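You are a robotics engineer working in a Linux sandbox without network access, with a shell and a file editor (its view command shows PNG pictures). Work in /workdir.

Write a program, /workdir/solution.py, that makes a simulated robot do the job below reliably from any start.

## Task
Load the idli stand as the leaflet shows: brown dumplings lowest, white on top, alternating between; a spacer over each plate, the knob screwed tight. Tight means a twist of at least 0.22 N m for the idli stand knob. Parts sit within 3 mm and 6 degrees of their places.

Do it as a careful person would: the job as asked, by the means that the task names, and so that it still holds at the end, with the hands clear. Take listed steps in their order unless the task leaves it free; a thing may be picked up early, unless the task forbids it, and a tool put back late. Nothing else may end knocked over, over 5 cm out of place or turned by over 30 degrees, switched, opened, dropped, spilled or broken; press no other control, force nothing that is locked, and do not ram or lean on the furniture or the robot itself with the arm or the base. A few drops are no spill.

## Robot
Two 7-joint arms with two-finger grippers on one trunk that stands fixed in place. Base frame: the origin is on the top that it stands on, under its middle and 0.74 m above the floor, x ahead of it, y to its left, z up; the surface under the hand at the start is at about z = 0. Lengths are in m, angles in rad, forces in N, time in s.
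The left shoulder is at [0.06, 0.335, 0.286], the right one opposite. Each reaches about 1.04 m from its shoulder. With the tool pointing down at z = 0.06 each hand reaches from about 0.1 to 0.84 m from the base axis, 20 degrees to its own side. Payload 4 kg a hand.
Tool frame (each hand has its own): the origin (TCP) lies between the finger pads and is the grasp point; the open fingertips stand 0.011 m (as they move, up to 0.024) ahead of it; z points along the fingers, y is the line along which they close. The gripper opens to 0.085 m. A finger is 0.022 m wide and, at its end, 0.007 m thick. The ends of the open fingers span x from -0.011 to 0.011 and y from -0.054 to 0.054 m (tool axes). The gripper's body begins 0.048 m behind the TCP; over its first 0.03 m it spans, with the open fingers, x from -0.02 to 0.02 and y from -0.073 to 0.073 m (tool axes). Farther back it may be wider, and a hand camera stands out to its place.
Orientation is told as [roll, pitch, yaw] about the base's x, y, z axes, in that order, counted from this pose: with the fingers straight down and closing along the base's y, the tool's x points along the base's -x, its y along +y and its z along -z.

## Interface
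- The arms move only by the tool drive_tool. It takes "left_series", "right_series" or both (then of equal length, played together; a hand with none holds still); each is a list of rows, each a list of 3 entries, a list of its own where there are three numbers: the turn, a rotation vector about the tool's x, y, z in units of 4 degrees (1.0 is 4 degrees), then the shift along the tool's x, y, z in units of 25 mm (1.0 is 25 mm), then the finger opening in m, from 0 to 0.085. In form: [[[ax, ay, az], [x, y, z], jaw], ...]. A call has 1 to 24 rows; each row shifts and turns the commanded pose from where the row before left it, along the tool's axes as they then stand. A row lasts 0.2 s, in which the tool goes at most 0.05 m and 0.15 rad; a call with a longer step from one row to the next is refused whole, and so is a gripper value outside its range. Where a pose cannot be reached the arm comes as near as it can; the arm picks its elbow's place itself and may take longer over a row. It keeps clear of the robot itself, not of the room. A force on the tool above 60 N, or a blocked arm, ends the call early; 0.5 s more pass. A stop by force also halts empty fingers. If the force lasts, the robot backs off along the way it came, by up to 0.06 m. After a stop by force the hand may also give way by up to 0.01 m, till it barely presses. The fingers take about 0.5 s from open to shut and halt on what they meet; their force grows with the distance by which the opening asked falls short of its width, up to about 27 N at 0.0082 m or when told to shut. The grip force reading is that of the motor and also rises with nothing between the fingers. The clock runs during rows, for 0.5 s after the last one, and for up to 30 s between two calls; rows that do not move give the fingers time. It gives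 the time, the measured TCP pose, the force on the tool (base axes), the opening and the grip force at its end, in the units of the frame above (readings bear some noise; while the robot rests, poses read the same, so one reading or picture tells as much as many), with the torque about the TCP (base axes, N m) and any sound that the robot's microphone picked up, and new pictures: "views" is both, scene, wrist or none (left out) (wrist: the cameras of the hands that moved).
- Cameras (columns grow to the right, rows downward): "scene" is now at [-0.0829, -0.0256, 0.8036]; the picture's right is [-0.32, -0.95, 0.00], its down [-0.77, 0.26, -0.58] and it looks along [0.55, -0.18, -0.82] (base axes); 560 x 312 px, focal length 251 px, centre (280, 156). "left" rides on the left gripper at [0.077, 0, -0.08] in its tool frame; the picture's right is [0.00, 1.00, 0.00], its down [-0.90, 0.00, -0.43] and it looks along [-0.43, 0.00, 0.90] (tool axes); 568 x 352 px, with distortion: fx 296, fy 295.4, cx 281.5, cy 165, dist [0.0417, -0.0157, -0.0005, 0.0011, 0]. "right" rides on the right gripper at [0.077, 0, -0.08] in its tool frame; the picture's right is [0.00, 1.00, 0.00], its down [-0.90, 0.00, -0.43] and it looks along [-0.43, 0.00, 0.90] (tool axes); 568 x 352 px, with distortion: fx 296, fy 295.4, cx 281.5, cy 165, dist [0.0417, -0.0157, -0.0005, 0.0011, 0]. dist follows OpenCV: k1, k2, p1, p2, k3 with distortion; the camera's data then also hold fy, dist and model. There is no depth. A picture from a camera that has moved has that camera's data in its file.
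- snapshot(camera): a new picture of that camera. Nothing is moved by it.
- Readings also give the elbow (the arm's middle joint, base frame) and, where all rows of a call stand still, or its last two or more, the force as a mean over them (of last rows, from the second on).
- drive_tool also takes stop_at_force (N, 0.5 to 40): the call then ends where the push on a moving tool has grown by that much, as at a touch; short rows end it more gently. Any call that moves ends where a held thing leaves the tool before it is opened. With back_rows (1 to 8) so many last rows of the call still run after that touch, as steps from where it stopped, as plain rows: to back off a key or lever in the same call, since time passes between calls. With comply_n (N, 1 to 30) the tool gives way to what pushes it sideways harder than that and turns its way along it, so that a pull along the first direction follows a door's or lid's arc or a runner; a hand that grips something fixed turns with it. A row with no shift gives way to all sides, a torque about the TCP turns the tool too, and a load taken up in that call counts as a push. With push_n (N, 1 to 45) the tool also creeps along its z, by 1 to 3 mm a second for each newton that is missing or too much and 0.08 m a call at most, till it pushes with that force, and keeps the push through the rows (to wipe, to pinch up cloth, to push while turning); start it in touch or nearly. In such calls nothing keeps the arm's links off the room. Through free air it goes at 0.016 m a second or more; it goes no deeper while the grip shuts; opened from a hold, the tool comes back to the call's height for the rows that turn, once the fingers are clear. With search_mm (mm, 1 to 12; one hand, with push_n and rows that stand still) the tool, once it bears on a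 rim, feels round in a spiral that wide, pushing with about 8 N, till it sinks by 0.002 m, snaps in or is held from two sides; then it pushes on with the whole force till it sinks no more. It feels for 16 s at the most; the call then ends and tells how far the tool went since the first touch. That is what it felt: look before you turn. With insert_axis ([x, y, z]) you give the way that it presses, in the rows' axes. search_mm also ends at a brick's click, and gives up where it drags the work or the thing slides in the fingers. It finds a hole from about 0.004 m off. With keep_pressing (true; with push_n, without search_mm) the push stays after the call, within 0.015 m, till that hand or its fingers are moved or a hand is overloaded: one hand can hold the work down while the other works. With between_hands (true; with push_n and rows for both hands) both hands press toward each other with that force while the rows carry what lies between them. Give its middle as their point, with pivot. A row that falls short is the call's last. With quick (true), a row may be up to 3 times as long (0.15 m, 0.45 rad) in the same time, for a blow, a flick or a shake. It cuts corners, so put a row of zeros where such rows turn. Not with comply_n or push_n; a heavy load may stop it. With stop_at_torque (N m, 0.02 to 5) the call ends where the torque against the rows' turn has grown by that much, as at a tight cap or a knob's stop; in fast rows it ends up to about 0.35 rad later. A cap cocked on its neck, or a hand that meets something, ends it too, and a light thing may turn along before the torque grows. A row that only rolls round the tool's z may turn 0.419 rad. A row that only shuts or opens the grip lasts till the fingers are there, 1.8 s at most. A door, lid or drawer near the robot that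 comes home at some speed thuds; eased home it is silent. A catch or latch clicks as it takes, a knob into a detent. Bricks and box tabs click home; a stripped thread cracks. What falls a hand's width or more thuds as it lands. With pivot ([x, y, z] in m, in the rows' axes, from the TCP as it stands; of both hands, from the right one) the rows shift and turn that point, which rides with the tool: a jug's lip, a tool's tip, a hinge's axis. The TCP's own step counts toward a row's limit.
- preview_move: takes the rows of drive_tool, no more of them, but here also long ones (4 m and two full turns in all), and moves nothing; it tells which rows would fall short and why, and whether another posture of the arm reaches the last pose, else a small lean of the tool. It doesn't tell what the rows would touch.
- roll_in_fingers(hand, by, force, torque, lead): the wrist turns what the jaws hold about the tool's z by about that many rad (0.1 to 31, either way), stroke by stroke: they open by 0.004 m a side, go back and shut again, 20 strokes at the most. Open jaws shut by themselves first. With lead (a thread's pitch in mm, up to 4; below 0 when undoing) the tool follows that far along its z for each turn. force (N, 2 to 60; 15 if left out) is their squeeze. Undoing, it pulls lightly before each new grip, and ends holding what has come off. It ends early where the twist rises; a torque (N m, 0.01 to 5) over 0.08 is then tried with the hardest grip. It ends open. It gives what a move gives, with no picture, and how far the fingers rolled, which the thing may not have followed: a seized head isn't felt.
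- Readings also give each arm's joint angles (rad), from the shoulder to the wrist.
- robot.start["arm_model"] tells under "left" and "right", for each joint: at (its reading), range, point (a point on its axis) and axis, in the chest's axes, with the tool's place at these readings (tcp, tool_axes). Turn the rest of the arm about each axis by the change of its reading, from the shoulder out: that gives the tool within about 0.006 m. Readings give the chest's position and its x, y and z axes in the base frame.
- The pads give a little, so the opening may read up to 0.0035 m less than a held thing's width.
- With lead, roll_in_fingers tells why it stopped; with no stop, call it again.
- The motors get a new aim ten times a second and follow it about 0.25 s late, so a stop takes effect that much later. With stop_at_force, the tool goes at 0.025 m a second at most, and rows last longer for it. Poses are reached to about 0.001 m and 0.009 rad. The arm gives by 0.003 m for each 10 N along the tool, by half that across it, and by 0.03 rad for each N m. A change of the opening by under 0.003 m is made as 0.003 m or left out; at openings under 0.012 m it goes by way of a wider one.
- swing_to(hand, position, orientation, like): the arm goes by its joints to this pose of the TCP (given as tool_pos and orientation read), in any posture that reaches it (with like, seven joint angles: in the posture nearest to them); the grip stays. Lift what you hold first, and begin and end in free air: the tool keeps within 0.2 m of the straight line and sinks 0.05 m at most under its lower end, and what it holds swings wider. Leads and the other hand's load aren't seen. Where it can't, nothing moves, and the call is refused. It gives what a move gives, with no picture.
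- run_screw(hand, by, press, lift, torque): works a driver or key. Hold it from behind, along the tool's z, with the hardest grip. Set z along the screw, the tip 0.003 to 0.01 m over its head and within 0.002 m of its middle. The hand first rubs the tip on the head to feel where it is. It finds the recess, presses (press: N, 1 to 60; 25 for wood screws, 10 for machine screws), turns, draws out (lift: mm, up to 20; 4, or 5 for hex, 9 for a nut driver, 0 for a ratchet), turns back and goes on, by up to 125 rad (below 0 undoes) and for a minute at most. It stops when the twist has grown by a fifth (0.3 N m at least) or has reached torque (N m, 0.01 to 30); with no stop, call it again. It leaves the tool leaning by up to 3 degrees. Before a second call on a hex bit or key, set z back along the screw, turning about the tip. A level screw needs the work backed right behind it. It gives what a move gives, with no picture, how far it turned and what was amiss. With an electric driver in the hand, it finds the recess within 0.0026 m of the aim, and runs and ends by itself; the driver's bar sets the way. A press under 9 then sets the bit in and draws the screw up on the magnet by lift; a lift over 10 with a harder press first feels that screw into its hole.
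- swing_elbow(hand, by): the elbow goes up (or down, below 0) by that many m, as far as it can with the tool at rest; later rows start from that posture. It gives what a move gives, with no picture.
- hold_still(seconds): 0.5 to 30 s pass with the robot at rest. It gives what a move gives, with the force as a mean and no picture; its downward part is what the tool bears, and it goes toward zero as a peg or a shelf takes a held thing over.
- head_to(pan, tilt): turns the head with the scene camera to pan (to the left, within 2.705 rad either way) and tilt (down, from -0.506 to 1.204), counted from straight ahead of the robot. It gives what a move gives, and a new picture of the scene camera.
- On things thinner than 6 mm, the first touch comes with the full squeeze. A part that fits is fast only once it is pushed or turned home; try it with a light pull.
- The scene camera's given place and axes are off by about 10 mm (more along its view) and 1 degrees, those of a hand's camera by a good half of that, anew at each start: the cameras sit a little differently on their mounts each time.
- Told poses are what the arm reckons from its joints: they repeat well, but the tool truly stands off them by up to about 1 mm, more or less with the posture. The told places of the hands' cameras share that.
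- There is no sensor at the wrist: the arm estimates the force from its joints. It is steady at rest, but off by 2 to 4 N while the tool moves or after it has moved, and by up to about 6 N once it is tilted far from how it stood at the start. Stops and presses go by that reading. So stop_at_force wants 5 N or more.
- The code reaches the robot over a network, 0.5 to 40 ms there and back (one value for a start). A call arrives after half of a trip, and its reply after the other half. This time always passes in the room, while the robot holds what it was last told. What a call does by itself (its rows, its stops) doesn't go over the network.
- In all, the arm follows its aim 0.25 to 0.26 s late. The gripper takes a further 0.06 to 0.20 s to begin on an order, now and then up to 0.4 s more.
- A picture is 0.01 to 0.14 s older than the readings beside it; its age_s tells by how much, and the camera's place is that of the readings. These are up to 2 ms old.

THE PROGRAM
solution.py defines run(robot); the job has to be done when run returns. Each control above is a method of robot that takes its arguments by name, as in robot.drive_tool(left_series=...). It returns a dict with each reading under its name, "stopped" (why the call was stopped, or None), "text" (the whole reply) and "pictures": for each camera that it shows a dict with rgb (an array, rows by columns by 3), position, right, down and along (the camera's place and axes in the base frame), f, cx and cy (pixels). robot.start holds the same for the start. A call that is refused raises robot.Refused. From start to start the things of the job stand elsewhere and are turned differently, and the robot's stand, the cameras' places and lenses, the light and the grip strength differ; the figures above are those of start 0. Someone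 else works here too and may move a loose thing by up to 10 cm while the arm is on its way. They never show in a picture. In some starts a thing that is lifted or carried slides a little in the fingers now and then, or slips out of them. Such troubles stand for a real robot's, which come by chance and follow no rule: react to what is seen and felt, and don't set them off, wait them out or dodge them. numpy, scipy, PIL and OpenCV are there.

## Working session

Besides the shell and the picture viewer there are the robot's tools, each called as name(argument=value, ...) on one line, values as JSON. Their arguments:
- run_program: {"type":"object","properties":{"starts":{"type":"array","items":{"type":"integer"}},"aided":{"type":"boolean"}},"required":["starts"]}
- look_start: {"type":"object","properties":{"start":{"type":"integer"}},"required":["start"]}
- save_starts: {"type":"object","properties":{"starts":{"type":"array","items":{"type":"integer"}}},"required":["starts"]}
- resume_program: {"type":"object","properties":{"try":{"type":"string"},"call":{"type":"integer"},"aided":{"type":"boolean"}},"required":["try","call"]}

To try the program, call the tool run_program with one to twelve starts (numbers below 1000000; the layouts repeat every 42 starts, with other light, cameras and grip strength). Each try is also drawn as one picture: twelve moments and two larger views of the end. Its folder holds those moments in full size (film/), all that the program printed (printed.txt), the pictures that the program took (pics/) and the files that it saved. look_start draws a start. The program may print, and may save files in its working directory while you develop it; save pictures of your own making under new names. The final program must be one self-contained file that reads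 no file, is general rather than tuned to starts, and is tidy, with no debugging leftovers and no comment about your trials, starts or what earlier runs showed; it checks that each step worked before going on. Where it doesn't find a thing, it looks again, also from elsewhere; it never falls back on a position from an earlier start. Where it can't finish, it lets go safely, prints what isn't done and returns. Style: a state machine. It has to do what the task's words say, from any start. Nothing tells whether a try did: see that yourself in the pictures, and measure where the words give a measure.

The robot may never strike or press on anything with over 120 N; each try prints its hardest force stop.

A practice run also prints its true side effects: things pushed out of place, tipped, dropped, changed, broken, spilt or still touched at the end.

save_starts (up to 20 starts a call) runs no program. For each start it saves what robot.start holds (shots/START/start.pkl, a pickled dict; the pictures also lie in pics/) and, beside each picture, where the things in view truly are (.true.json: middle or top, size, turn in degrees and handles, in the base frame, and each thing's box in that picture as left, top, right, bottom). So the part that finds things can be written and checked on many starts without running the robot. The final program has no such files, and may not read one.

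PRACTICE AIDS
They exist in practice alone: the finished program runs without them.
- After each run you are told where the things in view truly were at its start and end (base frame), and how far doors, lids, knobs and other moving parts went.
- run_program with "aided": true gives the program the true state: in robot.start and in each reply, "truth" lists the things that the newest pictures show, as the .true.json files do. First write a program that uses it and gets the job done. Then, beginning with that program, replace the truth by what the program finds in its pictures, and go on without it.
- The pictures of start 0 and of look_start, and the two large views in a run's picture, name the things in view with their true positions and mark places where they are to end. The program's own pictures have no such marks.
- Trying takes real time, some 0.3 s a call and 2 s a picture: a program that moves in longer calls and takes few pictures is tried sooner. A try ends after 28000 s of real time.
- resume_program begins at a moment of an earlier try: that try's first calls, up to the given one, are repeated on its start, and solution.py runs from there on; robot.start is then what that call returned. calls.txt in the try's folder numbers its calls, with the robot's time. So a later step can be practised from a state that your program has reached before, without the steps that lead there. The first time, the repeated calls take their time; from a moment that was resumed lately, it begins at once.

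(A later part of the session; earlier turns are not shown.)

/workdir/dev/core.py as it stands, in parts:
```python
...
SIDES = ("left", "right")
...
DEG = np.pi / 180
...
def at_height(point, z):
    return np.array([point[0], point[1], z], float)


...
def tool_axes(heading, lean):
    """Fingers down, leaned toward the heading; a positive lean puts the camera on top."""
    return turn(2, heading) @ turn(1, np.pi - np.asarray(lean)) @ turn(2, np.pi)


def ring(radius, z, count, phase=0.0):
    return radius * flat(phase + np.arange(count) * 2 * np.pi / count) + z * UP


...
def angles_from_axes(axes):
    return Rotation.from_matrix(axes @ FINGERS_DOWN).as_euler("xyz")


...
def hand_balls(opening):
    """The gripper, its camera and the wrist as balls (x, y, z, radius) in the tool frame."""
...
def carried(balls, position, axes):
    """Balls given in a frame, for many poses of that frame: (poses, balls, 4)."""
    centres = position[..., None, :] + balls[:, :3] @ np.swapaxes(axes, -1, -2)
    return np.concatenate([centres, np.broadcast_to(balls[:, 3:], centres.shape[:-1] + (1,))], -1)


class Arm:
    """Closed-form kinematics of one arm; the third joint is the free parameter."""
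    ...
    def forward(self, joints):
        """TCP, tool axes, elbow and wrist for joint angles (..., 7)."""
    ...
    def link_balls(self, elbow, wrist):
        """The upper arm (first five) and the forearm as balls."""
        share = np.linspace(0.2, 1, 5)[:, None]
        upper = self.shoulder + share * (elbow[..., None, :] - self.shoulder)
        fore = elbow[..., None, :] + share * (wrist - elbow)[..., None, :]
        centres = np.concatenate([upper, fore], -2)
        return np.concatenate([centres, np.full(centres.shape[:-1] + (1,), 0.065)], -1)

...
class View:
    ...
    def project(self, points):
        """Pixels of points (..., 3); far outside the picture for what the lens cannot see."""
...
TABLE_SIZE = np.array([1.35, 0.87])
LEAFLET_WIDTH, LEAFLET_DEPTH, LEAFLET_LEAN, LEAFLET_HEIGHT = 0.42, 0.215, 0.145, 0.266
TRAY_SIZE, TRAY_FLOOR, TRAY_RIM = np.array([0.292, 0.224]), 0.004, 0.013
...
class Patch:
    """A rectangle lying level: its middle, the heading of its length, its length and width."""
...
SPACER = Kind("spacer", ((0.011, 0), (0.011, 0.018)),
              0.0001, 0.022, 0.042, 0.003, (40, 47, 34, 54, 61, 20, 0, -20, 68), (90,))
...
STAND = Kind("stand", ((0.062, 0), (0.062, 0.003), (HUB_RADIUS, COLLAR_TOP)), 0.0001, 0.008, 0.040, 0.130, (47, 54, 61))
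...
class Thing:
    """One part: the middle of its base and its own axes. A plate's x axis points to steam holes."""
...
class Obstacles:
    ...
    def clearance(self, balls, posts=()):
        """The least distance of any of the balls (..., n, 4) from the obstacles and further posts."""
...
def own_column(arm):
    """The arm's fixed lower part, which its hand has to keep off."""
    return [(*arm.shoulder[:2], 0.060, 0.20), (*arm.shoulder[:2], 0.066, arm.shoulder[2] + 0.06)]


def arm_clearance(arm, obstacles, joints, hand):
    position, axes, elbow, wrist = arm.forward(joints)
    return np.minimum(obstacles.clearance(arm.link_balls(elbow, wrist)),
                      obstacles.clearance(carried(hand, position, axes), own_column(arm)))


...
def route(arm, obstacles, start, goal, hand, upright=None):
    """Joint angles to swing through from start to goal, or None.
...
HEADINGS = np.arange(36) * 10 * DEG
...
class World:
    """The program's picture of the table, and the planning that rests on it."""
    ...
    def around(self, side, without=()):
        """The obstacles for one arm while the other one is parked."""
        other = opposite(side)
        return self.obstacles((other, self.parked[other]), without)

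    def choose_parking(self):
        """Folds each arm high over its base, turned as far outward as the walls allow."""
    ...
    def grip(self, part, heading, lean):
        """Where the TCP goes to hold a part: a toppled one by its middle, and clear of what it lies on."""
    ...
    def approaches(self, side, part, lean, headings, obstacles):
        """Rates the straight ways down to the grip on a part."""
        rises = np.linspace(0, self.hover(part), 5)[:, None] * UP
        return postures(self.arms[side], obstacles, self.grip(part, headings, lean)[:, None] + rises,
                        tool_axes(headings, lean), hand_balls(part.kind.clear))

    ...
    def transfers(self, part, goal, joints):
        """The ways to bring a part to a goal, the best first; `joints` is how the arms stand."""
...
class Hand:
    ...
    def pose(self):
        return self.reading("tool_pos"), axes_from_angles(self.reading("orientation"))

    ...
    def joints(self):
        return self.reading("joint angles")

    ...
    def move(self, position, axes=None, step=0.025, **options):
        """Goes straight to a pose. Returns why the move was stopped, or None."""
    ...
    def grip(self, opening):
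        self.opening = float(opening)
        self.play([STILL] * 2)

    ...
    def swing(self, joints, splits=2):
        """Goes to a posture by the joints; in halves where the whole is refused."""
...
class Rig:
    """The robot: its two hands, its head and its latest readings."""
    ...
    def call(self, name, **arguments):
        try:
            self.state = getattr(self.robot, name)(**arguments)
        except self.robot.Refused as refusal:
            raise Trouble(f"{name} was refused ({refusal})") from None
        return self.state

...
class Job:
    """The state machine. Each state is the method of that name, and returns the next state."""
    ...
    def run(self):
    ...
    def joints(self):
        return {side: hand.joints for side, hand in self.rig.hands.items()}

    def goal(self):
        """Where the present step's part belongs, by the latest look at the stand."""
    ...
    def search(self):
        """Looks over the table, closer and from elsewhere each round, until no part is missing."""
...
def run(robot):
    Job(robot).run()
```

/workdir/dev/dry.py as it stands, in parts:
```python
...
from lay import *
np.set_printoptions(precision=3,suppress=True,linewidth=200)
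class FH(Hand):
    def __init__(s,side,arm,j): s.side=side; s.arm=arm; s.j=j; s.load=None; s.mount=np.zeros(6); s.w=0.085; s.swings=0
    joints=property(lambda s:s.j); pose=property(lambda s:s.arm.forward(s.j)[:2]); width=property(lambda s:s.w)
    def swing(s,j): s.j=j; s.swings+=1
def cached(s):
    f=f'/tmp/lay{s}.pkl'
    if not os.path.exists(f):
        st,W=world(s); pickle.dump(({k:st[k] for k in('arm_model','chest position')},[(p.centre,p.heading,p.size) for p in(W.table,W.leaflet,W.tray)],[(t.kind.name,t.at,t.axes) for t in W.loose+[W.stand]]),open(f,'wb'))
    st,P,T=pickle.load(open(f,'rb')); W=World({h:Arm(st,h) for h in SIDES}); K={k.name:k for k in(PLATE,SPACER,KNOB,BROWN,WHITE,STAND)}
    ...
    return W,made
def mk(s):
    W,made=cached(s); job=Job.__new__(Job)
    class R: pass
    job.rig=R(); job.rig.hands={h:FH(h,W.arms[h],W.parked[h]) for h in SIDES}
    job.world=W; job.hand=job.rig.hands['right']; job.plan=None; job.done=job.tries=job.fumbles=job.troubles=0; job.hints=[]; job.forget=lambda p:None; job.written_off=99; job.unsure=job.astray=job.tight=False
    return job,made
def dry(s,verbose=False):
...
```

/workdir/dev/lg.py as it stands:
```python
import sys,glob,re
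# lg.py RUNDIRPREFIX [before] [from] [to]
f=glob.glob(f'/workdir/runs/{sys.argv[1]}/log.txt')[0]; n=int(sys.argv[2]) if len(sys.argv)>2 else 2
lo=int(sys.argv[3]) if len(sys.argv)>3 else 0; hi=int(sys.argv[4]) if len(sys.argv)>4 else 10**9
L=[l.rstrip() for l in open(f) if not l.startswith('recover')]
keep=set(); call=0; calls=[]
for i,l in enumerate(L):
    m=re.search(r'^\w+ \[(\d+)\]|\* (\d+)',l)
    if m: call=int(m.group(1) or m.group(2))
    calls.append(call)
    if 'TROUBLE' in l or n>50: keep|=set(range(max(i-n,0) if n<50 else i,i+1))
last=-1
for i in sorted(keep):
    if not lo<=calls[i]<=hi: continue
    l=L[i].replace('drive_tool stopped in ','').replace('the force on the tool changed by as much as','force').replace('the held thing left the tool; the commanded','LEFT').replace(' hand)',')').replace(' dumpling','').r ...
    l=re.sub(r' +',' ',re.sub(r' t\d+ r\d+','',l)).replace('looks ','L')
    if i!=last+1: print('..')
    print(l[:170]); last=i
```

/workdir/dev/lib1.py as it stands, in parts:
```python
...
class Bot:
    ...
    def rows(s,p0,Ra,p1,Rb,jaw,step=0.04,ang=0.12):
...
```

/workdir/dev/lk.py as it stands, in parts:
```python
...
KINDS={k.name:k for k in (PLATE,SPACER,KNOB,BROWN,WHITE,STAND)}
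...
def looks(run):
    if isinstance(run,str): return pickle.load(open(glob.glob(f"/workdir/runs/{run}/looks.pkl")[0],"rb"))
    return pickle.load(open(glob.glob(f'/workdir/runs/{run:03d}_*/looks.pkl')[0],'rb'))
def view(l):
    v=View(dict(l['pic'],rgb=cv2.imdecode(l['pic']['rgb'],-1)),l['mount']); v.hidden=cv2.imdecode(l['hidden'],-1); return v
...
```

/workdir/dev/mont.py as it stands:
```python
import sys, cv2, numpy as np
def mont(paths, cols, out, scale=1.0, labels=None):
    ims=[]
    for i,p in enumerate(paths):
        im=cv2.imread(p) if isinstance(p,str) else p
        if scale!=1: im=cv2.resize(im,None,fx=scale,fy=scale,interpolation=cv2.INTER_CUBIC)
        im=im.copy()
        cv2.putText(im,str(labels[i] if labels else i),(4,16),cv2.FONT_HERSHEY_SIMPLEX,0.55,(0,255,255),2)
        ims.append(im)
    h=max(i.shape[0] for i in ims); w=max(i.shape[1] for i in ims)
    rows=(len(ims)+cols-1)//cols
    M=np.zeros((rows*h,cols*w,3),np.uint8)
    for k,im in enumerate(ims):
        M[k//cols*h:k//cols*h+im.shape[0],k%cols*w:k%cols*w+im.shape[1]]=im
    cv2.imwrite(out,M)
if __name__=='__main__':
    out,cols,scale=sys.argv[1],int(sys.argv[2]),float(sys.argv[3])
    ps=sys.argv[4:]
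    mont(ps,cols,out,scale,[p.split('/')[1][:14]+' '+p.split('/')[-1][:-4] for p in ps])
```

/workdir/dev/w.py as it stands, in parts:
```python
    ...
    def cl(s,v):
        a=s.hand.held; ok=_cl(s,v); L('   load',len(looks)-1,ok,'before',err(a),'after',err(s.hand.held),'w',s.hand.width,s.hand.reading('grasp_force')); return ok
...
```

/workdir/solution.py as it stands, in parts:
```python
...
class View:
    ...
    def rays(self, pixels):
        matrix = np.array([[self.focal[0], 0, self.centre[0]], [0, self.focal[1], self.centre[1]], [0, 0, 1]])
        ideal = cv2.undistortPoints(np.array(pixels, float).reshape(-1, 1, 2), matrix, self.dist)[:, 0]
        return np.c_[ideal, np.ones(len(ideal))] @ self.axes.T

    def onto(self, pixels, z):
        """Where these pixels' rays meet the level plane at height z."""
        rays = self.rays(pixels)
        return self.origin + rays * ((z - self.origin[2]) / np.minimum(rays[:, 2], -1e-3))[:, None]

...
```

```bash
cd /workdir/dev; cat lk.py; python3 lg.py 043_start50 99 | cut -c1-220 | sed -n '1,12p;75,110p'
```

```text
import pickle, sys, glob
sys.path.insert(0,'/workdir/dev')
from core import *
from mont import mont
np.set_printoptions(precision=1,suppress=True,linewidth=200)
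KINDS={k.name:k for k in (PLATE,SPACER,KNOB,BROWN,WHITE,STAND)}
TK={'idli stand foot':STAND,'idli plate':PLATE,'brass spacer':SPACER,'ragi dumpling':BROWN,'rice dumpling':WHITE}
def mm(v): return (np.asarray(v)*1e3).round(1)
def looks(run):
    if isinstance(run,str): return pickle.load(open(glob.glob(f"/workdir/runs/{run}/looks.pkl")[0],"rb"))
    return pickle.load(open(glob.glob(f'/workdir/runs/{run:03d}_*/looks.pkl')[0],'rb'))
def view(l):
    v=View(dict(l['pic'],rgb=cv2.imdecode(l['pic']['rgb'],-1)),l['mount']); v.hidden=cv2.imdecode(l['hidden'],-1); return v
def things(l): return [Thing(KINDS[n],a,x) for n,a,x,s in l['things']]
def held(l): return l['load'] and Thing(KINDS[l['load'][0]],*l['load'][1:]).carried_to(*l['pose'])
def truth(l):
    out=[]
    for t in l['truth'] or []:
        if t['name'] in TK:
            k=TK[t['name']]; th=Thing(k,at_height(t['centre'],0 if k is STAND else t['centre'][2]-k.height/2),turn(2,np.radians(t['yaw']))); th.raw=t; out.append(th)
    return out
def draw(v,ths,scale=2,col=(255,0,0),img=None,dim=True):
    if img is None:
        img=v.rgb.copy()
        if dim: img[v.hidden>0]=(img[v.hidden>0]*0.75).astype(np.uint8)
        img=cv2.resize(img,None,fx=scale,fy=scale,interpolation=cv2.INTER_CUBIC)
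    for t in ths:
        if t is None: continue
        p,n=outline(v,t)
        for q in (v.project(t.place(p))+0.5)*scale-0.5: cv2.circle(img,tuple(np.round(q).astype(int).tolist()),1,col,-1)
        if t.kind is PLATE:
            for q in (v.project(t.place(STEAM_HOLES))+0.5)*scale-0.5: cv2.circle(img,tuple(np.round(q).astype(int).tolist()),5,col,1)
    return img
def show(ls,idx,out='/workdir/dev/m1.png',cols=2,scale=1.4,marks=True):
    ims=[]
    for i in idx:
        l=ls[i]; v=view(l)
        im=draw(v,(things(l)+[held(l)]) if marks else [],scale,dim=marks)
        cv2.putText(im,f"{i} {l['state']} #{l['done']}",(5,18),0,0.6,(0,0,255),2); ims.append(im)
    while len(ims)%cols: ims.append(np.zeros_like(ims[0]))
    cv2.imwrite(out,np.vstack([np.hstack(ims[i:i+cols]) for i in range(0,len(ims),cols)])[...,::-1])
def desc(s):
    return s and f"{s.thing.kind.name} at {mm(s.thing.at)} yaw {s.thing.yaw/DEG:.1f} tilt {s.thing.tilt/DEG:.1f} shown {s.shown:.2f} sup {s.support:.2f} holes {len(s.holes)} in {[round(x,2) for x in s.inside.values()]} dl {s.contrast('light'):.2f} dw {s.contrast('warmth'):.2f}"
if __name__=='__main__':
    ls=looks(int(sys.argv[1]) if sys.argv[1].isdigit() else sys.argv[1]); idx=[int(a) for a in sys.argv[2:] if a.isdigit()]
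    show(ls,idx,cols=min(len(idx),2 if len(idx)<5 else 3),scale=1.4 if len(idx)<5 else 1,marks='raw' not in sys.argv)
survey [0] L0-1 table [317. 226. 0.] 270 leaflet [639.5 166. 0. ] tray [354.8 -86.9 0. ] 88
search [12] L2-4 lacking [0, 0, 0, 0, 0]
choose [19] L5-4 #0 plate left lean 47/47 cost 1.0 from [428.7 385. 0. ] to [303.4 179.9 22. ] -> CALIBRATE
 mount [0.15, 0.16, -0.58] [ -3.5 2.4 -12.7] scatter 0.22 [12, 12, 12, 12, 12, 12, 12]
calibrate [19] L5-12
choose [39] L13-12 #0 plate left lean 47/47 cost 0.9 from [428.7 385. 0. ] to [309.5 188.6 22. ] -> AIM
aim [39] L13-13 top err [ 1.2 -0.3 0. ] 
 part err [1.2 0.3 0. ] yaw-0.2 
 hold 0.022 36.7
 load 16 True before [ 0.2 -0.2 0.3] yaw-0.3 after [0.5 0.2 0.3] yaw-0.5 w 0.022 36.0
carry [49] L15-16 top err [ 1.2 -0.3 0. ] 
 * 57 row 21 (left): force [306.8 176.3 60.7] F [1.3, 2.1, 0.0] Tz -0.02 w 0.022 36.7
search [241] L52-52 lacking [0, 0, 0, 0, 0]
choose [243] L53-52 #7 spacer right lean 34/34 cost 2.2 from [140. 208.4 0. ] to [309.5 187.1 92. ] -> PICK
 part err [1.9 0.1 0. ] 
 hold 0.0216 37.0
 load 54 True before [ 0.7 -0.3 0.1] after [ 1.5 -0.9 -1.9] w 0.0216 37.0
carry [250] L54-54 top err [ 2. -0. 0.] yaw0.1 
 * 255 row 6 (right): force [311.4 183.1 179.3] F [-1.9, 0.8, 0.7] Tz -0.27 w 0.0216 36.7
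 * 257 row 10 (right): force [311.5 183.1 120.8] F [1.1, 1.4, 1.6] Tz -0.15 w 0.0216 36.9
thread [253] L55-54 plate/spacer [311.1 184. 218.5]
check [260] L55-55 goal-truth [ 1.8 0.1 -0. ] top [1.8 0.1 0. ] yaw0.1 
choose [261] L56-55 #8 brown right lean 10/10 cost 2.9 from [ 420.6 -131. 4. ] to [304.1 232.8 68. ] -> PICK
 part err [ 1.7 -0. -0.5] 
 hold 0.0345 0.6
 load 57 True before [0.5 0.6 0.2] after [0.6 0.9 0.4] w 0.0345 1.1
carry [272] L57-57 top err [1.5 0.3 0. ] yaw0.2 
 seen off [ 1.7 -0.5] 1.7 sup 1.00 shown 1.00 pleats 0.41
check [284] L59-59 goal-truth [-0.4 0.7 -0.5] top [1.3 0.1 0. ] yaw0.1 INWELL 1.7
choose [285] L60-59 #9 white right lean 0/0 cost 2.7 from [356.5 9.1 4. ] to [263.6 181.4 68. ] -> PICK
 part err [ 1.3 -0.3 -0.5] 
 hold 0.0345 0.7
 load 61 True before [ 1. -0. 0.7] after [ 1.1 -0.3 0.4] w 0.0345 0.9
carry [295] L61-61 top err [1.2 0.2 0. ] yaw0.1 
 seen off [0.7 0.4] 0.8 sup 1.00 shown 1.00 pleats 0.46
check [307] L63-63 goal-truth [-0.2 -0.6 -0.5] top [1.4 0.1 0. ] yaw0.1 INWELL 1.8
choose [308] L64-63 #10 brown right lean -30/-30 cost 4.0 from [ 282.8 -194. 4. ] to [315.1 141.4 68. ] -> PICK
 part err [ 1.8 -0.2 -0.5] 
 hold 0.0316 3.0
 load 65 True before [1.2 0.3 0.5] after [0.8 0.1 0. ] w 0.0316 2.9
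carry [318] L65-65 top err [1.5 0.3 0. ] yaw-0.1 
 seen off [-1.7 0.1] 1.7 sup 0.98 shown 0.90 pleats 0.41
check [327] L67-67 goal-truth [ 2.2 0.4 -0.5] top [1.8 0. 0. ] yaw-0.2 INWELL 0.7
choose [328] L68-67 #11 white right lean 10/10 cost 3.0 from [287.1 -57.6 4. ] to [355.5 192.5 68. ] -> PICK
 part err [ 1.3 0.1 -0.5] 
 * 340 row 6 (right): LEFT [288.7 -57.7 35.9] F [-2.1, 1.1, 0.1] Tz -0.06 w 0.0352 2.8
 hold 0.0345 0.5
 load 69 True before [ 1.1 -0. 0.3] after [1.1 0.1 0.4] w 0.0345 1.0
```

View /workdir/runs/043_start50/pics/006_scene.png

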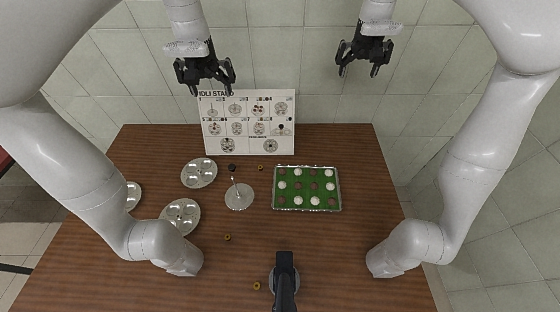

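```bash
cd /workdir/dev; python3 lg.py 043_start50 99 | grep -n "TROUBLE" | head -3 | cut -c1-200; cat > /workdir/dev/st.py <<'E'
"""state(run, look) -> Job with fake hands in the world of that look"""
import re,pickle,os
from dry import *
import lk
def state(run,i,start=None):
    ls=lk.looks(run); l=ls[i]; s=start or int(run.split('start')[1])
    st=pickle.load(open(f'/workdir/shots/{s}/start.pkl','rb'))
    W=World({h:Arm(st,h) for h in SIDES})
    t=[x for x in open(f'/workdir/runs/{run}/log.txt') if x.startswith('survey') and 'table' in x][-1]
    n=[float(x) for x in re.findall(r'-?\d+\.?\d*',t.split('table')[1])]
    W.table=Patch(np.array(n[:3])/1e3,n[3]*DEG,TABLE_SIZE); W.leaflet=Patch(np.array(n[4:7])/1e3,n[3]*DEG,np.array([LEAFLET_WIDTH,LEAFLET_DEPTH])); W.tray=Patch(np.array(n[7:10])/1e3,n[10]*DEG,TRAY_SIZE)
    W.choose_parking()
    for nme,a,x,stk in l['things']:
        t=Thing(lk.KINDS[nme],a,x)
        if t.kind is STAND: W.stand=t
        else: (W.stack if stk else W.loose).append(t)
    job=fake(W); job.done=len(W.stack)
    return job,ls
E
python3 - <<'E'
import re
s=open('/workdir/dev/dry.py').read()
s=s.replace('''def mk(s):
    W,made=cached(s); job=Job.__new__(Job)
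''','''def mk(s):
    W,made=cached(s); return fake(W),made
def fake(W):
    job=Job.__new__(Job)
''').replace("job.tight=False\n    return job,made","job.tight=False\n    return job")
open('/workdir/dev/dry.py','w').write(s)
E
cat > /tmp/s50.py <<'E'
from st import *
import core
job,ls=state('043_start50',-1); W=job.world
print(job.done,[(t.kind.name,t.at) for t in W.loose])
sp=[t for t in W.loose if t.kind is SPACER]
part=sp[0] if sp else Thing(SPACER,np.array([-0.014,0.09,0]))
if not sp: W.loose.append(part)
t=time.time(); O=W.transfers(part,job.goal(),job.joints()); print(time.time()-t)
for o in O[:12]:
    arm=W.arms[o.side]; t=time.time()
    r1=route(arm,W.around(o.side),job.joints()[o.side],o.pick_joints,hand_balls(.085))
    print(o.side,round(o.cost,1),round(o.pick_lean/DEG),round(o.pick_heading/DEG),o.pick_joints,arm_clearance(arm,W.around(o.side),o.pick_joints[None],hand_balls(.085)),arm_clearance(arm,W.around(o.side),o.pick_joints[None],hand_balls(.042)),r1 and len(r1),round(time.time()-t,1))
E
./py /tmp/s50.py
```

```text
123:choose [378] L77-76 TROUBLE no way found to place spacer of tier 3 []
126:choose [406] L88-87 TROUBLE no way found to place spacer of tier 3 []
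129:choose [444] L102-101 TROUBLE no way found to place spacer of tier 3 []
13 [('white dumpling', array([ 0.4, -0.2,  0. ])), ('white dumpling', array([ 0.4, -0.1,  0. ])), ('white dumpling', array([ 0.3, -0.2,  0. ])), ('white dumpling', array([ 0.3, -0.1,  0. ])), ('knob', array([0.4, 0.2, 0. ]))]
0.5351212024688721
right 5.0 40 300 [ 2.3  1.2  1.1  1.1  2.6 -1.8  0.8] [0.] [0.] None 9.4
right 5.0 40 300 [ 2.3  1.2  1.1  1.1 -0.5  1.8 -2.3] [0.] [0.] None 10.7
right 5.2 34 300 [ 2.3  1.1  1.1  1.3  2.6 -1.7  0.8] [0.] [0.] None 11.8
right 5.2 34 300 [ 2.3  1.1  1.1  1.3 -0.5  1.7 -2.3] [0.] [0.] None 10.3
left 5.4 61 320 [ 2.7  0.8 -0.3  2.3 -2.2 -1.3 -0.2] [0.] [0.] None 14.8
right 5.6 47 310 [ 2.3  1.3  1.1  1.   2.7 -1.9  0.9] [0.] [0.] None 14.0
right 5.6 47 310 [ 2.3  1.3  1.1  1.  -0.4  1.9 -2.3] [0.] [0.] None 9.4
left 5.9 61 320 [ 2.4  1.  -0.7  2.3  1.   1.5  2.8] [0.] [0.] None 12.1
left 6.1 54 320 [ 2.6  0.7 -0.3  2.4 -2.1 -1.2 -0.1] [0.] [0.] None 10.9
right 6.2 54 320 [ 2.3  1.2  0.7  1.  -0.1  1.8 -2.4] [0.] [0.] None 10.3
right 6.2 -20 120 [ 2.4  1.   1.1  1.5 -0.6  1.4  0.9] [0.] [0.] None 8.6
right 6.4 -20 120 [ 2.4  1.   1.1  1.5  2.5 -1.4 -2.3] [0.] [0.] None 12.4
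```

```bash
cd /workdir/dev; cat >> /tmp/s50.py <<'E'
E
python3 - <<'E'
s=open('/tmp/s50.py').read()
s=s[:s.index('for o in O[:12]')]+'''
np.set_printoptions(precision=3,suppress=True,linewidth=200)
for o in O[:12]:
    arm=W.arms[o.side]; ob=W.around(o.side); pos,ax,el,wr=arm.forward(o.pick_joints)
    hb=carried(hand_balls(.085),pos,ax); lb=arm.link_balls(el,wr)
    c=ob.clearance(hb[:,None],own_column(arm)); cl=ob.clearance(lb[:,None])
    print(o.side,round(o.cost,1),round(o.pick_lean/DEG),round(o.pick_heading/DEG),'hand',c.min().round(3),hand_balls(.085)[c.argmin()],'link',cl.min().round(3),cl.argmin(),lb[cl.argmin()],el,wr)
print(W.parked,W.table)
'''
open('/tmp/s50.py','w').write(s)
E
./py /tmp/s50.py
```

```text
13 [('white dumpling', array([ 0.4, -0.2,  0. ])), ('white dumpling', array([ 0.4, -0.1,  0. ])), ('white dumpling', array([ 0.3, -0.2,  0. ])), ('white dumpling', array([ 0.3, -0.1,  0. ])), ('knob', array([0.4, 0.2, 0. ]))]
0.46306395530700684
right 5.0 40 300 hand 0.018 [0.008 0.046 0.008 0.004] link 0.028 9 [-0.117  0.268  0.355  0.065] [-0.189 -0.027  0.438] [-0.117  0.268  0.355]
right 5.0 40 300 hand 0.018 [0.008 0.046 0.008 0.004] link 0.028 9 [-0.117  0.268  0.355  0.065] [-0.189 -0.027  0.438] [-0.117  0.268  0.355]
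right 5.2 34 300 hand 0.005 [ 0.079  0.    -0.1    0.021] link 0.023 9 [-0.103  0.244  0.375  0.065] [-0.191 -0.044  0.467] [-0.103  0.244  0.375]
right 5.2 34 300 hand 0.005 [ 0.079  0.    -0.1    0.021] link 0.023 9 [-0.103  0.244  0.375  0.065] [-0.191 -0.044  0.467] [-0.103  0.244  0.375]
left 5.4 61 320 hand 0.011 [0.008 0.046 0.008 0.004] link 0.139 2 [-0.107  0.241  0.453  0.065] [-0.218  0.182  0.565] [-0.233  0.274  0.264]
right 5.6 47 310 hand 0.013 [0.008 0.046 0.008 0.004] link 0.053 3 [-0.154 -0.09   0.386  0.065] [-0.207 -0.03   0.41 ] [-0.166  0.271  0.328]
right 5.6 47 310 hand 0.013 [0.008 0.046 0.008 0.004] link 0.053 3 [-0.154 -0.09   0.386  0.065] [-0.207 -0.03   0.41 ] [-0.166  0.271  0.328]
left 5.9 61 320 hand 0.011 [0.008 0.046 0.008 0.004] link 0.082 3 [-0.147  0.145  0.476  0.065] [-0.199  0.099  0.524] [-0.233  0.274  0.264]
left 6.1 54 320 hand 0.008 [0.008 0.046 0.008 0.004] link 0.104 4 [-0.177  0.182  0.601  0.065] [-0.177  0.182  0.601] [-0.216  0.259  0.298]
right 6.2 54 320 hand 0.008 [0.008 0.046 0.008 0.004] link 0.036 3 [-0.137 -0.084  0.405  0.065] [-0.186 -0.023  0.434] [-0.216  0.259  0.298]
right 6.2 -20 120 hand 0.009 [-0.04   0.    -0.094  0.019] link 0.012 7 [-0.114  0.076  0.457  0.065] [-0.183 -0.085  0.527] [-0.068  0.184  0.41 ]
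right 6.4 -20 120 hand 0.009 [-0.04   0.    -0.094  0.019] link 0.012 7 [-0.114  0.076  0.457  0.065] [-0.183 -0.085  0.527] [-0.068  0.184  0.41 ]
{'left': array([-1.2 , -0.15,  0.  ,  1.7 ,  0.  ,  1.6 ,  0.  ]), 'right': array([-0.  , -0.35, -0.  ,  1.9 , -0.  ,  1.6 , -0.  ])} Patch(centre=array([0.317, 0.226, 0.   ]), heading=4.71238898038469, size=array([1.35, 0.87]))
```

```bash
cd /workdir/dev; cat > /tmp/s50.py <<'E'
from st import *
job,ls=state('043_start50',-1); W=job.world
part=Thing(SPACER,np.array([-0.014,0.09,0]))
for side in SIDES:
    ob=W.around(side)
    for lean in (-35,-28,-20,-12,0,12,20,27,34,40,47,54,61,68):
        r=W.approaches(side,part,lean*DEG,HEADINGS,ob)
        c=r.cost.min(1); j=r.joints[np.arange(36),r.cost.argmin(1)]
        print(side,lean,[(int(round(h/DEG)),float(round(x,1)),float(round(q[0],1))) for h,x,q in zip(HEADINGS,c,j) if np.isfinite(x)])
# pictures that show the trunk
for i,l in enumerate(ls):
    v=lk.view(l); p=v.project(np.array([[0,0,0.0],[0,0,0.2]]))
    if ((p>20)&(p<v.size-20)).all(): print(i,l['side'],v.origin,p.round().tolist())
E
./py /tmp/s50.py | cut -c1-250 | head -60
```

```text
left -35 []
left -28 []
left -20 []
left -12 []
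left 0 []
left 12 []
left 20 []
left 27 []
left 34 []
left 40 []
left 47 []
left 54 [(320, 3.8, 2.6)]
left 61 [(320, 2.8, 2.7)]
left 68 []
right -35 [(120, 3.3, 2.3)]
right -28 [(120, 2.9, 2.4)]
right -20 [(120, 3.2, 2.4)]
right -12 []
right 0 []
right 12 []
right 20 []
right 27 []
right 34 [(300, 3.3, 2.3)]
right 40 [(300, 3.5, 2.3)]
right 47 [(310, 3.8, 2.3)]
right 54 [(320, 3.9, 2.3)]
right 61 []
right 68 []
78 left [0.1 0.1 0.4] [[219.0, 136.0], [165.0, 42.0]]
84 left [ 0.1 -0.1  0.4] [[395.0, 119.0], [506.0, 101.0]]
89 right [0.1 0.1 0.4] [[221.0, 150.0], [160.0, 62.0]]
103 right [0.1 0.1 0.4] [[220.0, 150.0], [158.0, 61.0]]
107 right [0.1 0.1 0.4] [[219.0, 148.0], [157.0, 60.0]]
111 right [0.1 0.1 0.4] [[219.0, 149.0], [157.0, 61.0]]
115 right [0.1 0.1 0.4] [[220.0, 150.0], [158.0, 61.0]]
119 right [0.1 0.1 0.4] [[219.0, 149.0], [157.0, 60.0]]
123 right [0.1 0.1 0.4] [[220.0, 149.0], [157.0, 59.0]]
127 right [0.1 0.1 0.4] [[219.0, 149.0], [156.0, 60.0]]
131 right [0.1 0.1 0.4] [[219.0, 149.0], [157.0, 60.0]]
135 right [0.1 0.1 0.4] [[220.0, 149.0], [158.0, 60.0]]
137 right [0.1 0.1 0.4] [[221.0, 150.0], [159.0, 61.0]]
```

```bash
cd /workdir/dev; cat > /tmp/tr.py <<'E'
from lk import *
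ls=looks('043_start50'); ims=[]
for i in (78,84):
    v=view(ls[i]); im=cv2.resize(v.rgb,None,fx=1.6,fy=1.6,interpolation=cv2.INTER_CUBIC); im=(255*(im/255.)**0.6).astype(np.uint8)
    for r,z,c in ((0.065,0,(255,0,0)),(0.06,0.1,(0,255,0)),(0.06,0.2,(0,0,255))):
        for q in (v.project(ring(r,z,60))+.5)*1.6: cv2.circle(im,tuple(q.round().astype(int).tolist()),1,c,-1)
    ims.append(im)
cv2.imwrite('m1.png',np.vstack(ims)[...,::-1])
E
./py /tmp/tr.py
```

```text
(no output)
```

View /workdir/dev/m1.png

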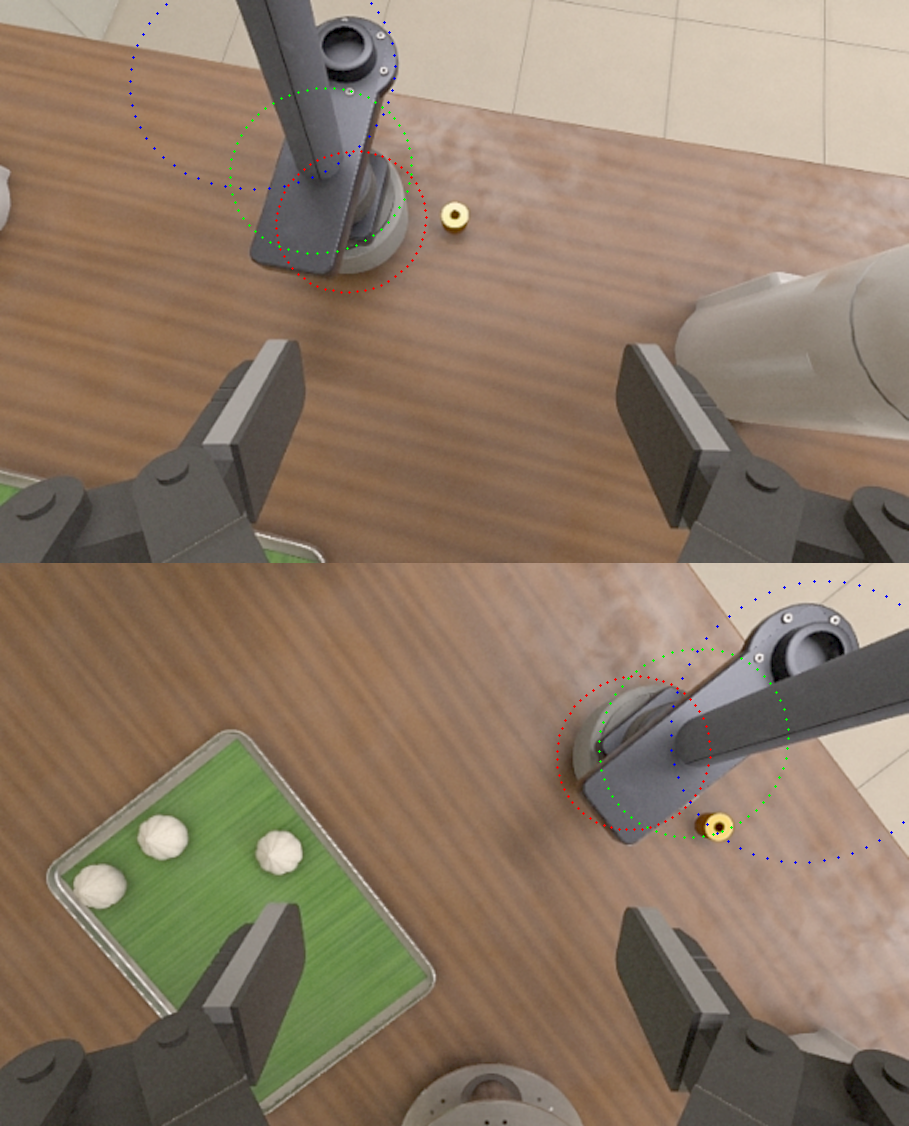

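```bash
cd /workdir/dev; grep -l preview_move *.py ../runs/*/solution.py 2>/dev/null | head; cat > /tmp/tr2.py <<'E'
from lk import *
np.set_printoptions(precision=3)
ls=looks('043_start50'); A,B=view(ls[78]),view(ls[84])
def tri(a,b):
    a=np.array(a)/1.6-.5; b=(np.array(b)-[0,563])/1.6-.5
    r1,r2=A.rays([a])[0],B.rays([b])[0]
    t=np.linalg.lstsq(np.c_[r1,-r2],B.origin-A.origin,rcond=None)[0]
    p,q=A.origin+t[0]*r1,B.origin+t[1]*r2
    return (p+q)/2,np.linalg.norm(p-q).round(4)
print('front-',tri((252,258),(585,793))); print('front+',tri((330,271),(627,841)))
print('disc',tri((348,42),(812,655))); print('mast',tri((316,168),(695,745))); print('spacer',tri((455,215),(719,827)))
print('screw',tri((349,91),(759,658)))
print(A.onto([np.array((408,215))/1.6],0.02),A.onto([np.array((350,272))/1.6],0.0),B.onto([np.array((573,760-563))/1.6],0.0))
for z in (0.2,0.25,0.3,0.35):
    print(z,A.onto([np.array((240,0))/1.6,np.array((300,0))/1.6],z).round(3).tolist(),B.onto([np.array((909,630-563))/1.6,np.array((909,710-563))/1.6],z).round(3).tolist())
E
./py /tmp/tr2.py; ls ../runs | head -20
```

```text
../runs/006_start22/solution.py
front- (array([ 0.073, -0.021,  0.111]), np.float64(0.0028))
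front+ (array([0.069, 0.023, 0.1  ]), np.float64(0.0018))
disc (array([-0.085, -0.   ,  0.112]), np.float64(0.0061))
mast (array([ 0.003, -0.001,  0.107]), np.float64(0.0023))
spacer (array([-0.013,  0.089,  0.018]), np.float64(0.0015))
screw (array([-0.086, -0.01 ,  0.062]), np.float64(0.0037))
[[-0.005  0.052  0.02 ]] [[0.047 0.011 0.   ]] [[ 0.042 -0.028  0.   ]]
0.2 [[-0.033, -0.021, 0.2], [-0.039, 0.007, 0.2]] [[-0.054, -0.006, 0.2], [-0.036, 0.021, 0.2]]
0.25 [[0.008, 0.014, 0.25], [0.004, 0.034, 0.25]] [[-0.01, -0.024, 0.25], [0.005, -0.003, 0.25]]
0.3 [[0.05, 0.048, 0.3], [0.047, 0.061, 0.3]] [[0.035, -0.041, 0.3], [0.045, -0.027, 0.3]]
0.35 [[0.091, 0.082, 0.35], [0.09, 0.088, 0.35]] [[0.08, -0.059, 0.35], [0.086, -0.051, 0.35]]
002_start1
004_start1
005_start0
006_start22
007_start22
008_start22
009_start0
010_start0
011_start22
012_start22
013_start22
014_start22
015_start22
016_start22
017_start22
018_start22
019_start22
020_start22
021_start22
022_start22
```

```bash
cd /workdir/runs; grep -n -B12 -A12 preview_move 006_start22/solution.py | tail -70; head -60 006_start22/printed.txt | cut -c1-260
```

```text
40-    b.go('left',[0.40,0.20,0.27],Rof([0,0,0]))
41-    # right camera looks along +y
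42-    Rr=Rof([0,-1.13,np.pi/2])
43-    r=robot.swing_to(hand='right',position=[0.39,-0.06,0.33],orientation=[0,-1.13,np.pi/2]); b.st=r
44-    print('swing',r['t'],r['right_tool_pos'],r['right_orientation'],r['right_joint angles'], [k for k in r])
45-    snap('g_side','right')
46-    b.go('left',[0.40,0.20,0.27],Rof([0,0,0]),jaw=0.022); snap('g_side22','right')
47-    b.go('left',[0.40,0.20,0.27],Rof([0,0,np.pi/2])); snap('g_a22','right')
48-    b.go('left',[0.40,0.20,0.27],Rof([0,0,np.pi/2]),jaw=0.04); snap('g_a40','right')
49-    b.go('left',[0.40,0.20,0.27],Rof([0,0,np.pi/2]),jaw=0.085); snap('g_a85','right')
50-    b.go('left',[0.40,0.20,0.27],Rof([0,0,0]))
51-    for rows in ([[[0,0,40],[0,0,0],0.085]],[[[0,0,0],[0,0,4],0.085],[[0,0,0],[-20,0,0],0.085],[[0,0,0],[20,0,0],0.085]],[[[0,0,0],[4,0,0],0.085]],[[[0,0,0],[15,-6,8],0.085]]):
52:        r=robot.preview_move(left_series=rows); print('PREVIEW',{k:v for k,v in r.items() if k!='truth'})
53-    def raw(d,n=1,rot=(0,0,0)):
54-        p0,Ra=b.pose('left')
55-        b.st=robot.drive_tool(left_series=[[list(rot),[x/25 for x in d],0.085]]*n)
56-        p1,Rb=b.pose('left'); print('raw',d,n,rot,np.round(1000*Ra.T@(p1-p0),1),np.round(Rot.from_matrix(Ra.T@Rb).as_rotvec(),4),p1,b.st['t'])
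57-    for i in range(3): raw([0,0,0])
58-    for i in range(4): raw([0.3,0,0])
59-    for i in range(4): raw([-0.3,0,0])
60-    for i in range(3): raw([0,1,0])
61-    for i in range(3): raw([0,-1,0])
62-    raw([0,0,20],3); raw([0,0,0],3); raw([0,0,-20],3); raw([0,0,0],3)
63-    for i in range(4): raw([0,0,0],1,(0.05,0,0))
64-    pickle.dump(pics,open('pics.pkl','wb'))
left go [0.4  0.2  0.27] -> [0.3997 0.1997 0.2701] [0. 0. 0.] err [-0.3 -0.3  0.1] 0.0 F [-1.1, -0.1, -0.3] w 0.0851 0.0 t 1.6
swing 11.8 [0.3902, -0.0605, 0.3296] [-0.007, -1.131, 1.581] [-0.098, 0.283, -0.077, 2.107, -1.227, 1.258, -0.799] ['stopped', 'text', 't', 'left_tool_pos', 'left_orientation', 'left_ft_force', 'left_wrist_torque', 'left_width', 'left_grasp_force', 'left_joint
left go [0.4  0.2  0.27] -> [0.401  0.1998 0.2698] [0. 0. 0.] err [ 1.  -0.2 -0.2] 0.0 F [-1.1, 0.7, 0.3] w 0.0224 0.0 t 14.2
left go [0.4  0.2  0.27] -> [0.3984 0.2007 0.2694] [ 0.    -0.004  1.576] err [-1.6  0.7 -0.6] 0.0066 F [0.0, 0.6, 0.3] w 0.0224 0.0 t 18.6
left go [0.4  0.2  0.27] -> [0.4009 0.2002 0.2705] [0.    0.005 1.565] err [0.9 0.2 0.5] 0.0077 F [-0.5, 0.8, -0.5] w 0.0403 0.1 t 21.0
left go [0.4  0.2  0.27] -> [0.3996 0.1996 0.2698] [ 0.    -0.002  1.574] err [-0.4 -0.4 -0.2] 0.0038 F [-0.5, 0.5, -0.5] w 0.0847 0.0 t 23.3
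left go [0.4  0.2  0.27] -> [0.3996 0.1999 0.2699] [ 0.     0.001 -0.002] err [-0.4 -0.1 -0.1] 0.0022 F [-0.5, 0.2, 1.4] w 0.0847 0.0 t 27.7
PREVIEW {'stopped': None, 'text': 'left hand would fall short: row 1 (row 1: joint 6, 7 at its end (1 is at the shoulder); short by 0.002 m and 1.204 rad; another posture of the arm reaches the last pose)', 'left hand would fall short': 'row 1 (row 1: joint 6,
PREVIEW {'stopped': None, 'text': 'left hand would fall short: row 2, 3 (row 2: joint 4 at its end (1 is at the shoulder); short by 0.141 m and 0.0 rad; another posture of the arm reaches the last pose)', 'left hand would fall short': 'row 2, 3 (row 2: joint 4
PREVIEW {'stopped': None, 'text': 'every row is in reach', 'every row is in reach': '', 'pictures': {}}
PREVIEW {'stopped': None, 'text': "left hand would fall short: row 1 (row 1: the arm would meet the robot's body; short by 0.028 m and 0.0 rad; no clear posture reaches the last pose from here)", 'left hand would fall short': "row 1 (row 1: the arm would meet 
raw [0, 0, 0] 1 (0, 0, 0) [ 0.  -0.1 -0.2] [ 0.     0.001 -0.004] [0.3996 0.1998 0.2701] 28.5
raw [0, 0, 0] 1 (0, 0, 0) [-0.   0.   0.1] [0. 0. 0.] [0.3996 0.1998 0.27  ] 29.3
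raw [0, 0, 0] 1 (0, 0, 0) [0. 0. 0.] [0. 0. 0.] [0.3996 0.1998 0.27  ] 30.0
raw [0.3, 0, 0] 1 (0, 0, 0) [0. 0. 0.] [0. 0. 0.] [0.3996 0.1998 0.27  ] 30.7
raw [0.3, 0, 0] 1 (0, 0, 0) [0. 0. 0.] [0. 0. 0.] [0.3996 0.1998 0.27  ] 31.4
raw [0.3, 0, 0] 1 (0, 0, 0) [ 1.1 -0.2  0.1] [0. 0. 0.] [0.3985 0.1996 0.2699] 32.2
raw [0.3, 0, 0] 1 (0, 0, 0) [-0.1 -0.1 -0. ] [0. 0. 0.] [0.3986 0.1995 0.2699] 32.9
raw [-0.3, 0, 0] 1 (0, 0, 0) [0. 0. 0.] [0. 0. 0.] [0.3986 0.1995 0.2699] 33.6
raw [-0.3, 0, 0] 1 (0, 0, 0) [0. 0. 0.] [0. 0. 0.] [0.3986 0.1995 0.2699] 34.4
raw [-0.3, 0, 0] 1 (0, 0, 0) [-1.1  0.2  0.1] [0. 0. 0.] [0.3997 0.1997 0.2698] 35.1
raw [-0.3, 0, 0] 1 (0, 0, 0) [0.1 0.  0.1] [0. 0. 0.] [0.3996 0.1997 0.2697] 35.8
raw [0, 1, 0] 1 (0, 0, 0) [ 0.2  0.9 -0.3] [0. 0. 0.] [0.3994 0.2006 0.27  ] 36.6
raw [0, 1, 0] 1 (0, 0, 0) [0.3 1.4 0. ] [0. 0. 0.] [0.3991 0.202  0.27  ] 37.3
raw [0, 1, 0] 1 (0, 0, 0) [0.1 0.7 0.1] [0. 0. 0.] [0.399  0.2027 0.2699] 38.0
raw [0, -1, 0] 1 (0, 0, 0) [-0.2 -0.8 -0.1] [-0.    -0.002 -0.   ] [0.3992 0.2019 0.27  ] 38.7
raw [0, -1, 0] 1 (0, 0, 0) [ 0.  -1.1  0. ] [0.    0.002 0.   ] [0.3992 0.2008 0.27  ] 39.5
raw [0, -1, 0] 1 (0, 0, 0) [-0.2 -1.1  0.2] [0. 0. 0.] [0.3994 0.1997 0.2698] 40.2
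raw [0, 0, 20] 3 (0, 0, 0) [-0.5 -0.6 59.6] [0. 0. 0.] [0.3998 0.1991 0.2102] 41.3
raw [0, 0, 0] 3 (0, 0, 0) [-0.   0.   0.2] [0. 0. 0.] [0.3998 0.1991 0.21  ] 42.5
raw [0, 0, -20] 3 (0, 0, 0) [  0.5   1.  -60.3] [-0.    -0.002 -0.   ] [0.3994 0.2001 0.2703] 43.6
raw [0, 0, 0] 3 (0, 0, 0) [-0.1 -0.   0.6] [0.    0.002 0.   ] [0.3995 0.2001 0.2697] 44.7
raw [0, 0, 0] 1 (0.05, 0, 0) [ 0.  -0.  -0.1] [0. 0. 0.] [0.3995 0.2001 0.2698] 45.5
raw [0, 0, 0] 1 (0.05, 0, 0) [-0.   0.2  0.1] [ 0.009 -0.002  0.   ] [0.3995 0.2003 0.2697] 46.2
raw [0, 0, 0] 1 (0.05, 0, 0) [ 0.  -0.1 -0.1] [0. 0. 0.] [0.3995 0.2002 0.2698] 46.9
raw [0, 0, 0] 1 (0.05, 0, 0) [ 0.  -0.1  0.2] [ 0.008 -0.002  0.   ] [0.3995 0.2001 0.2696] 47.6
```

```bash
cd /workdir/dev; cat build.py; cat > probe_trunk.py <<'E'
def run(robot):
    rig=Rig(robot); h=rig.hands['right']; l=rig.hands['left']
    for x in (h,l): x.move(at_height(x.pose[0],0.45),step=0.04)
    l.swing(np.array([-1.2,-0.15,0,1.7,0,1.6,0.]))
    ax=tool_axes(np.pi,75*DEG)
    print(ax.round(2))
    rig.call('swing_to',hand='right',position=[0.2,0,0.35],orientation=angles_from_axes(ax).tolist()); h.aim=h.pose
    h.grip(0.0)
    def pv(*pts):
        p=h.pose[0]; rows=[]
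        for q in pts: rows.append([[0,0,0],((np.array(q)-p)@h.pose[1]/0.025).tolist(),0.0]); p=np.array(q)
        t=robot.preview_move(right_series=rows)['text']
        import re
        m=re.search(r'short by ([\d.]+) m',t)
        print(pts[-1],t[:150] if not m else (m.group(1),t[28:80]))
    for z in (0.04,0.07,0.10,0.13,0.16,0.2,0.3,0.45,0.6): pv((0.2,0,z),(-0.2,0,z))
    for z in (0.04,0.07,0.10,0.16,0.2,0.3,0.45):
        for x in (0.05,0.0,-0.05): pv((0.2,0.15,z),(x,0.15,z),(x,0.0,z))
E
./py build.py probe_trunk.py
```

```text
import glob,sys
core=''.join(open(f).read() for f in sorted(glob.glob('/workdir/src/*.py'))).rstrip()+'\n'
open('/workdir/dev/core.py','w').write(core)
extra=''.join('\n\n'+open('/workdir/dev/'+f).read() for f in sys.argv[1:] if f!='final')
if len(sys.argv)>1: open('/workdir/solution.py','w').write(core+extra)
```

run_program(starts=[50])

```text
start 50: the program ran to its end; ended at 17 s after 35 calls; force stops 0; side effects: none; picture: runs/045_start50/film.png
truly, at the start (base frame, m): idli stand foot middle [0.308, 0.187, 0.081], turned 88.0 degrees; idli plate middle [0.214, 0.41, 0.013], turned -86.0 degrees; brass spacer middle [0.139, 0.208, 0.009], turned -124.0 degrees; ragi dumpling middle [0.288, 0.01, 0.021], turned -92.0 degrees; ragi dumpling middle [0.354, -0.06, 0.021], turned -55.0 degrees; ragi dumpling middle [0.419, -0.131, 0.021], turned -18.0 degrees; ragi dumpling middle [0.281, -0.194, 0.021], turned 19.0 degrees; idli plate middle [0.421, 0.38, 0.013], turned -73.0 degrees; brass spacer middle [0.446, 0.107, 0.009], turned 88.0 degrees; ragi dumpling middle [0.424, 0.005, 0.021], turned 56.0 degrees; rice dumpling middle [0.286, -0.058, 0.021], turned 93.0 degrees; ragi dumpling middle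 [0.351, -0.128, 0.021], turned 130.0 degrees; rice dumpling middle [0.417, -0.199, 0.021], turned 167.0 degrees; idli plate middle [0.293, 0.678, 0.013], turned -156.0 degrees; rice dumpling middle [0.356, 0.008, 0.021], turned -156.0 degrees; rice dumpling middle [0.422, -0.063, 0.021], turned -119.0 degrees
truly, at the end (base frame, m): idli stand foot middle [0.308, 0.187, 0.081], turned 88.0 degrees; idli plate middle [0.214, 0.41, 0.013], turned -86.0 degrees; brass spacer middle [0.139, 0.208, 0.009], turned -124.0 degrees; ragi dumpling middle [0.288, 0.01, 0.021], turned -92.0 degrees; ragi dumpling middle [0.354, -0.06, 0.021], turned -55.0 degrees; ragi dumpling middle [0.419, -0.131, 0.021], turned -18.0 degrees; ragi dumpling middle [0.281, -0.194, 0.021], turned 19.0 degrees; idli plate middle [0.421, 0.38, 0.013], turned -73.0 degrees; brass spacer middle [0.446, 0.107, 0.009], turned 88.0 degrees; ragi dumpling middle [0.424, 0.005, 0.021], turned 56.0 degrees; rice dumpling middle [0.286, -0.058, 0.021], turned 93.0 degrees; ragi dumpling middle [0.351, -0.128, 0.021], turned 130.0 degrees; rice dumpling middle [0.417, -0.199, 0.021], turned 167.0 degrees; idli plate middle [0.293, 0.678, 0.013], turned -156.0 degrees; brass spacer middle [-0.014, 0.09, 0.009], turned 22.0 degrees; rice dumpling middle [0.356, 0.008, 0.021], turned -156.0 degrees
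[[-0.26  0.   -0.97]
 [-0.    1.    0.  ]
 [ 0.97  0.   -0.26]]
(-0.2, 0, 0.04) ('0.282', " row 2 (row 2: the arm would meet the robot's body; ")
(-0.2, 0, 0.07) ('0.261', " row 2 (row 2: the arm would meet the robot's body; ")
(-0.2, 0, 0.1) ('0.257', " row 2 (row 2: the arm would meet the robot's body; ")
(-0.2, 0, 0.13) ('0.238', " row 2 (row 2: the arm would meet the robot's body; ")
(-0.2, 0, 0.16) ('0.231', " row 2 (row 2: the arm would meet the robot's body; ")
(-0.2, 0, 0.2) ('0.221', " row 2 (row 2: the arm would meet the robot's body; ")
(-0.2, 0, 0.3) ('0.194', " row 2 (row 2: the arm would meet the robot's body; ")
(-0.2, 0, 0.45) ('0.157', " row 2 (row 2: the arm would meet the robot's body; ")
(-0.2, 0, 0.6) ('0.118', " row 2 (row 2: the arm would meet the robot's body; ")
(0.05, 0.0, 0.04) ('0.056', " row 3 (row 3: the arm would meet the robot's body; ")
(0.0, 0.0, 0.04) ('0.082', " row 3 (row 3: the arm would meet the robot's body; ")
(-0.05, 0.0, 0.04) ('0.114', " row 3 (row 3: the arm would meet the robot's body; ")
(0.05, 0.0, 0.07) ('0.029', " row 3 (row 3: the arm would meet the robot's body; ")
(0.0, 0.0, 0.07) ('0.059', " row 3 (row 3: the arm would meet the robot's body; ")
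(-0.05, 0.0, 0.07) ('0.094', " row 3 (row 3: the arm would meet the robot's body; ")
(0.05, 0.0, 0.1) ('0.025', " row 3 (row 3: the arm would meet the robot's body; ")
(0.0, 0.0, 0.1) ('0.05', " row 3 (row 3: the arm would meet the robot's body; ")
(-0.05, 0.0, 0.1) ('0.077', " row 3 (row 3: the arm would meet the robot's body; ")
(0.05, 0.0, 0.16) every row is in reach
(0.0, 0.0, 0.16) ('0.033', " row 3 (row 3: the arm would meet the robot's body; ")
(-0.05, 0.0, 0.16) ('0.066', " row 3 (row 3: the arm would meet the robot's body; ")
(0.05, 0.0, 0.2) every row is in reach
(0.0, 0.0, 0.2) ('0.03', " row 3 (row 3: the arm would meet the robot's body; ")
(-0.05, 0.0, 0.2) ('0.057', " row 3 (row 3: the arm would meet the robot's body; ")
(0.05, 0.0, 0.3) every row is in reach
(0.0, 0.0, 0.3) every row is in reach
(-0.05, 0.0, 0.3) ('0.034', " row 3 (row 3: the arm would meet the robot's body; ")
(0.05, 0.0, 0.45) every row is in reach
(0.0, 0.0, 0.45) every row is in reach
(-0.05, 0.0, 0.45) ('0.02', " row 3 (row 3: the arm would meet the robot's body; ")
```

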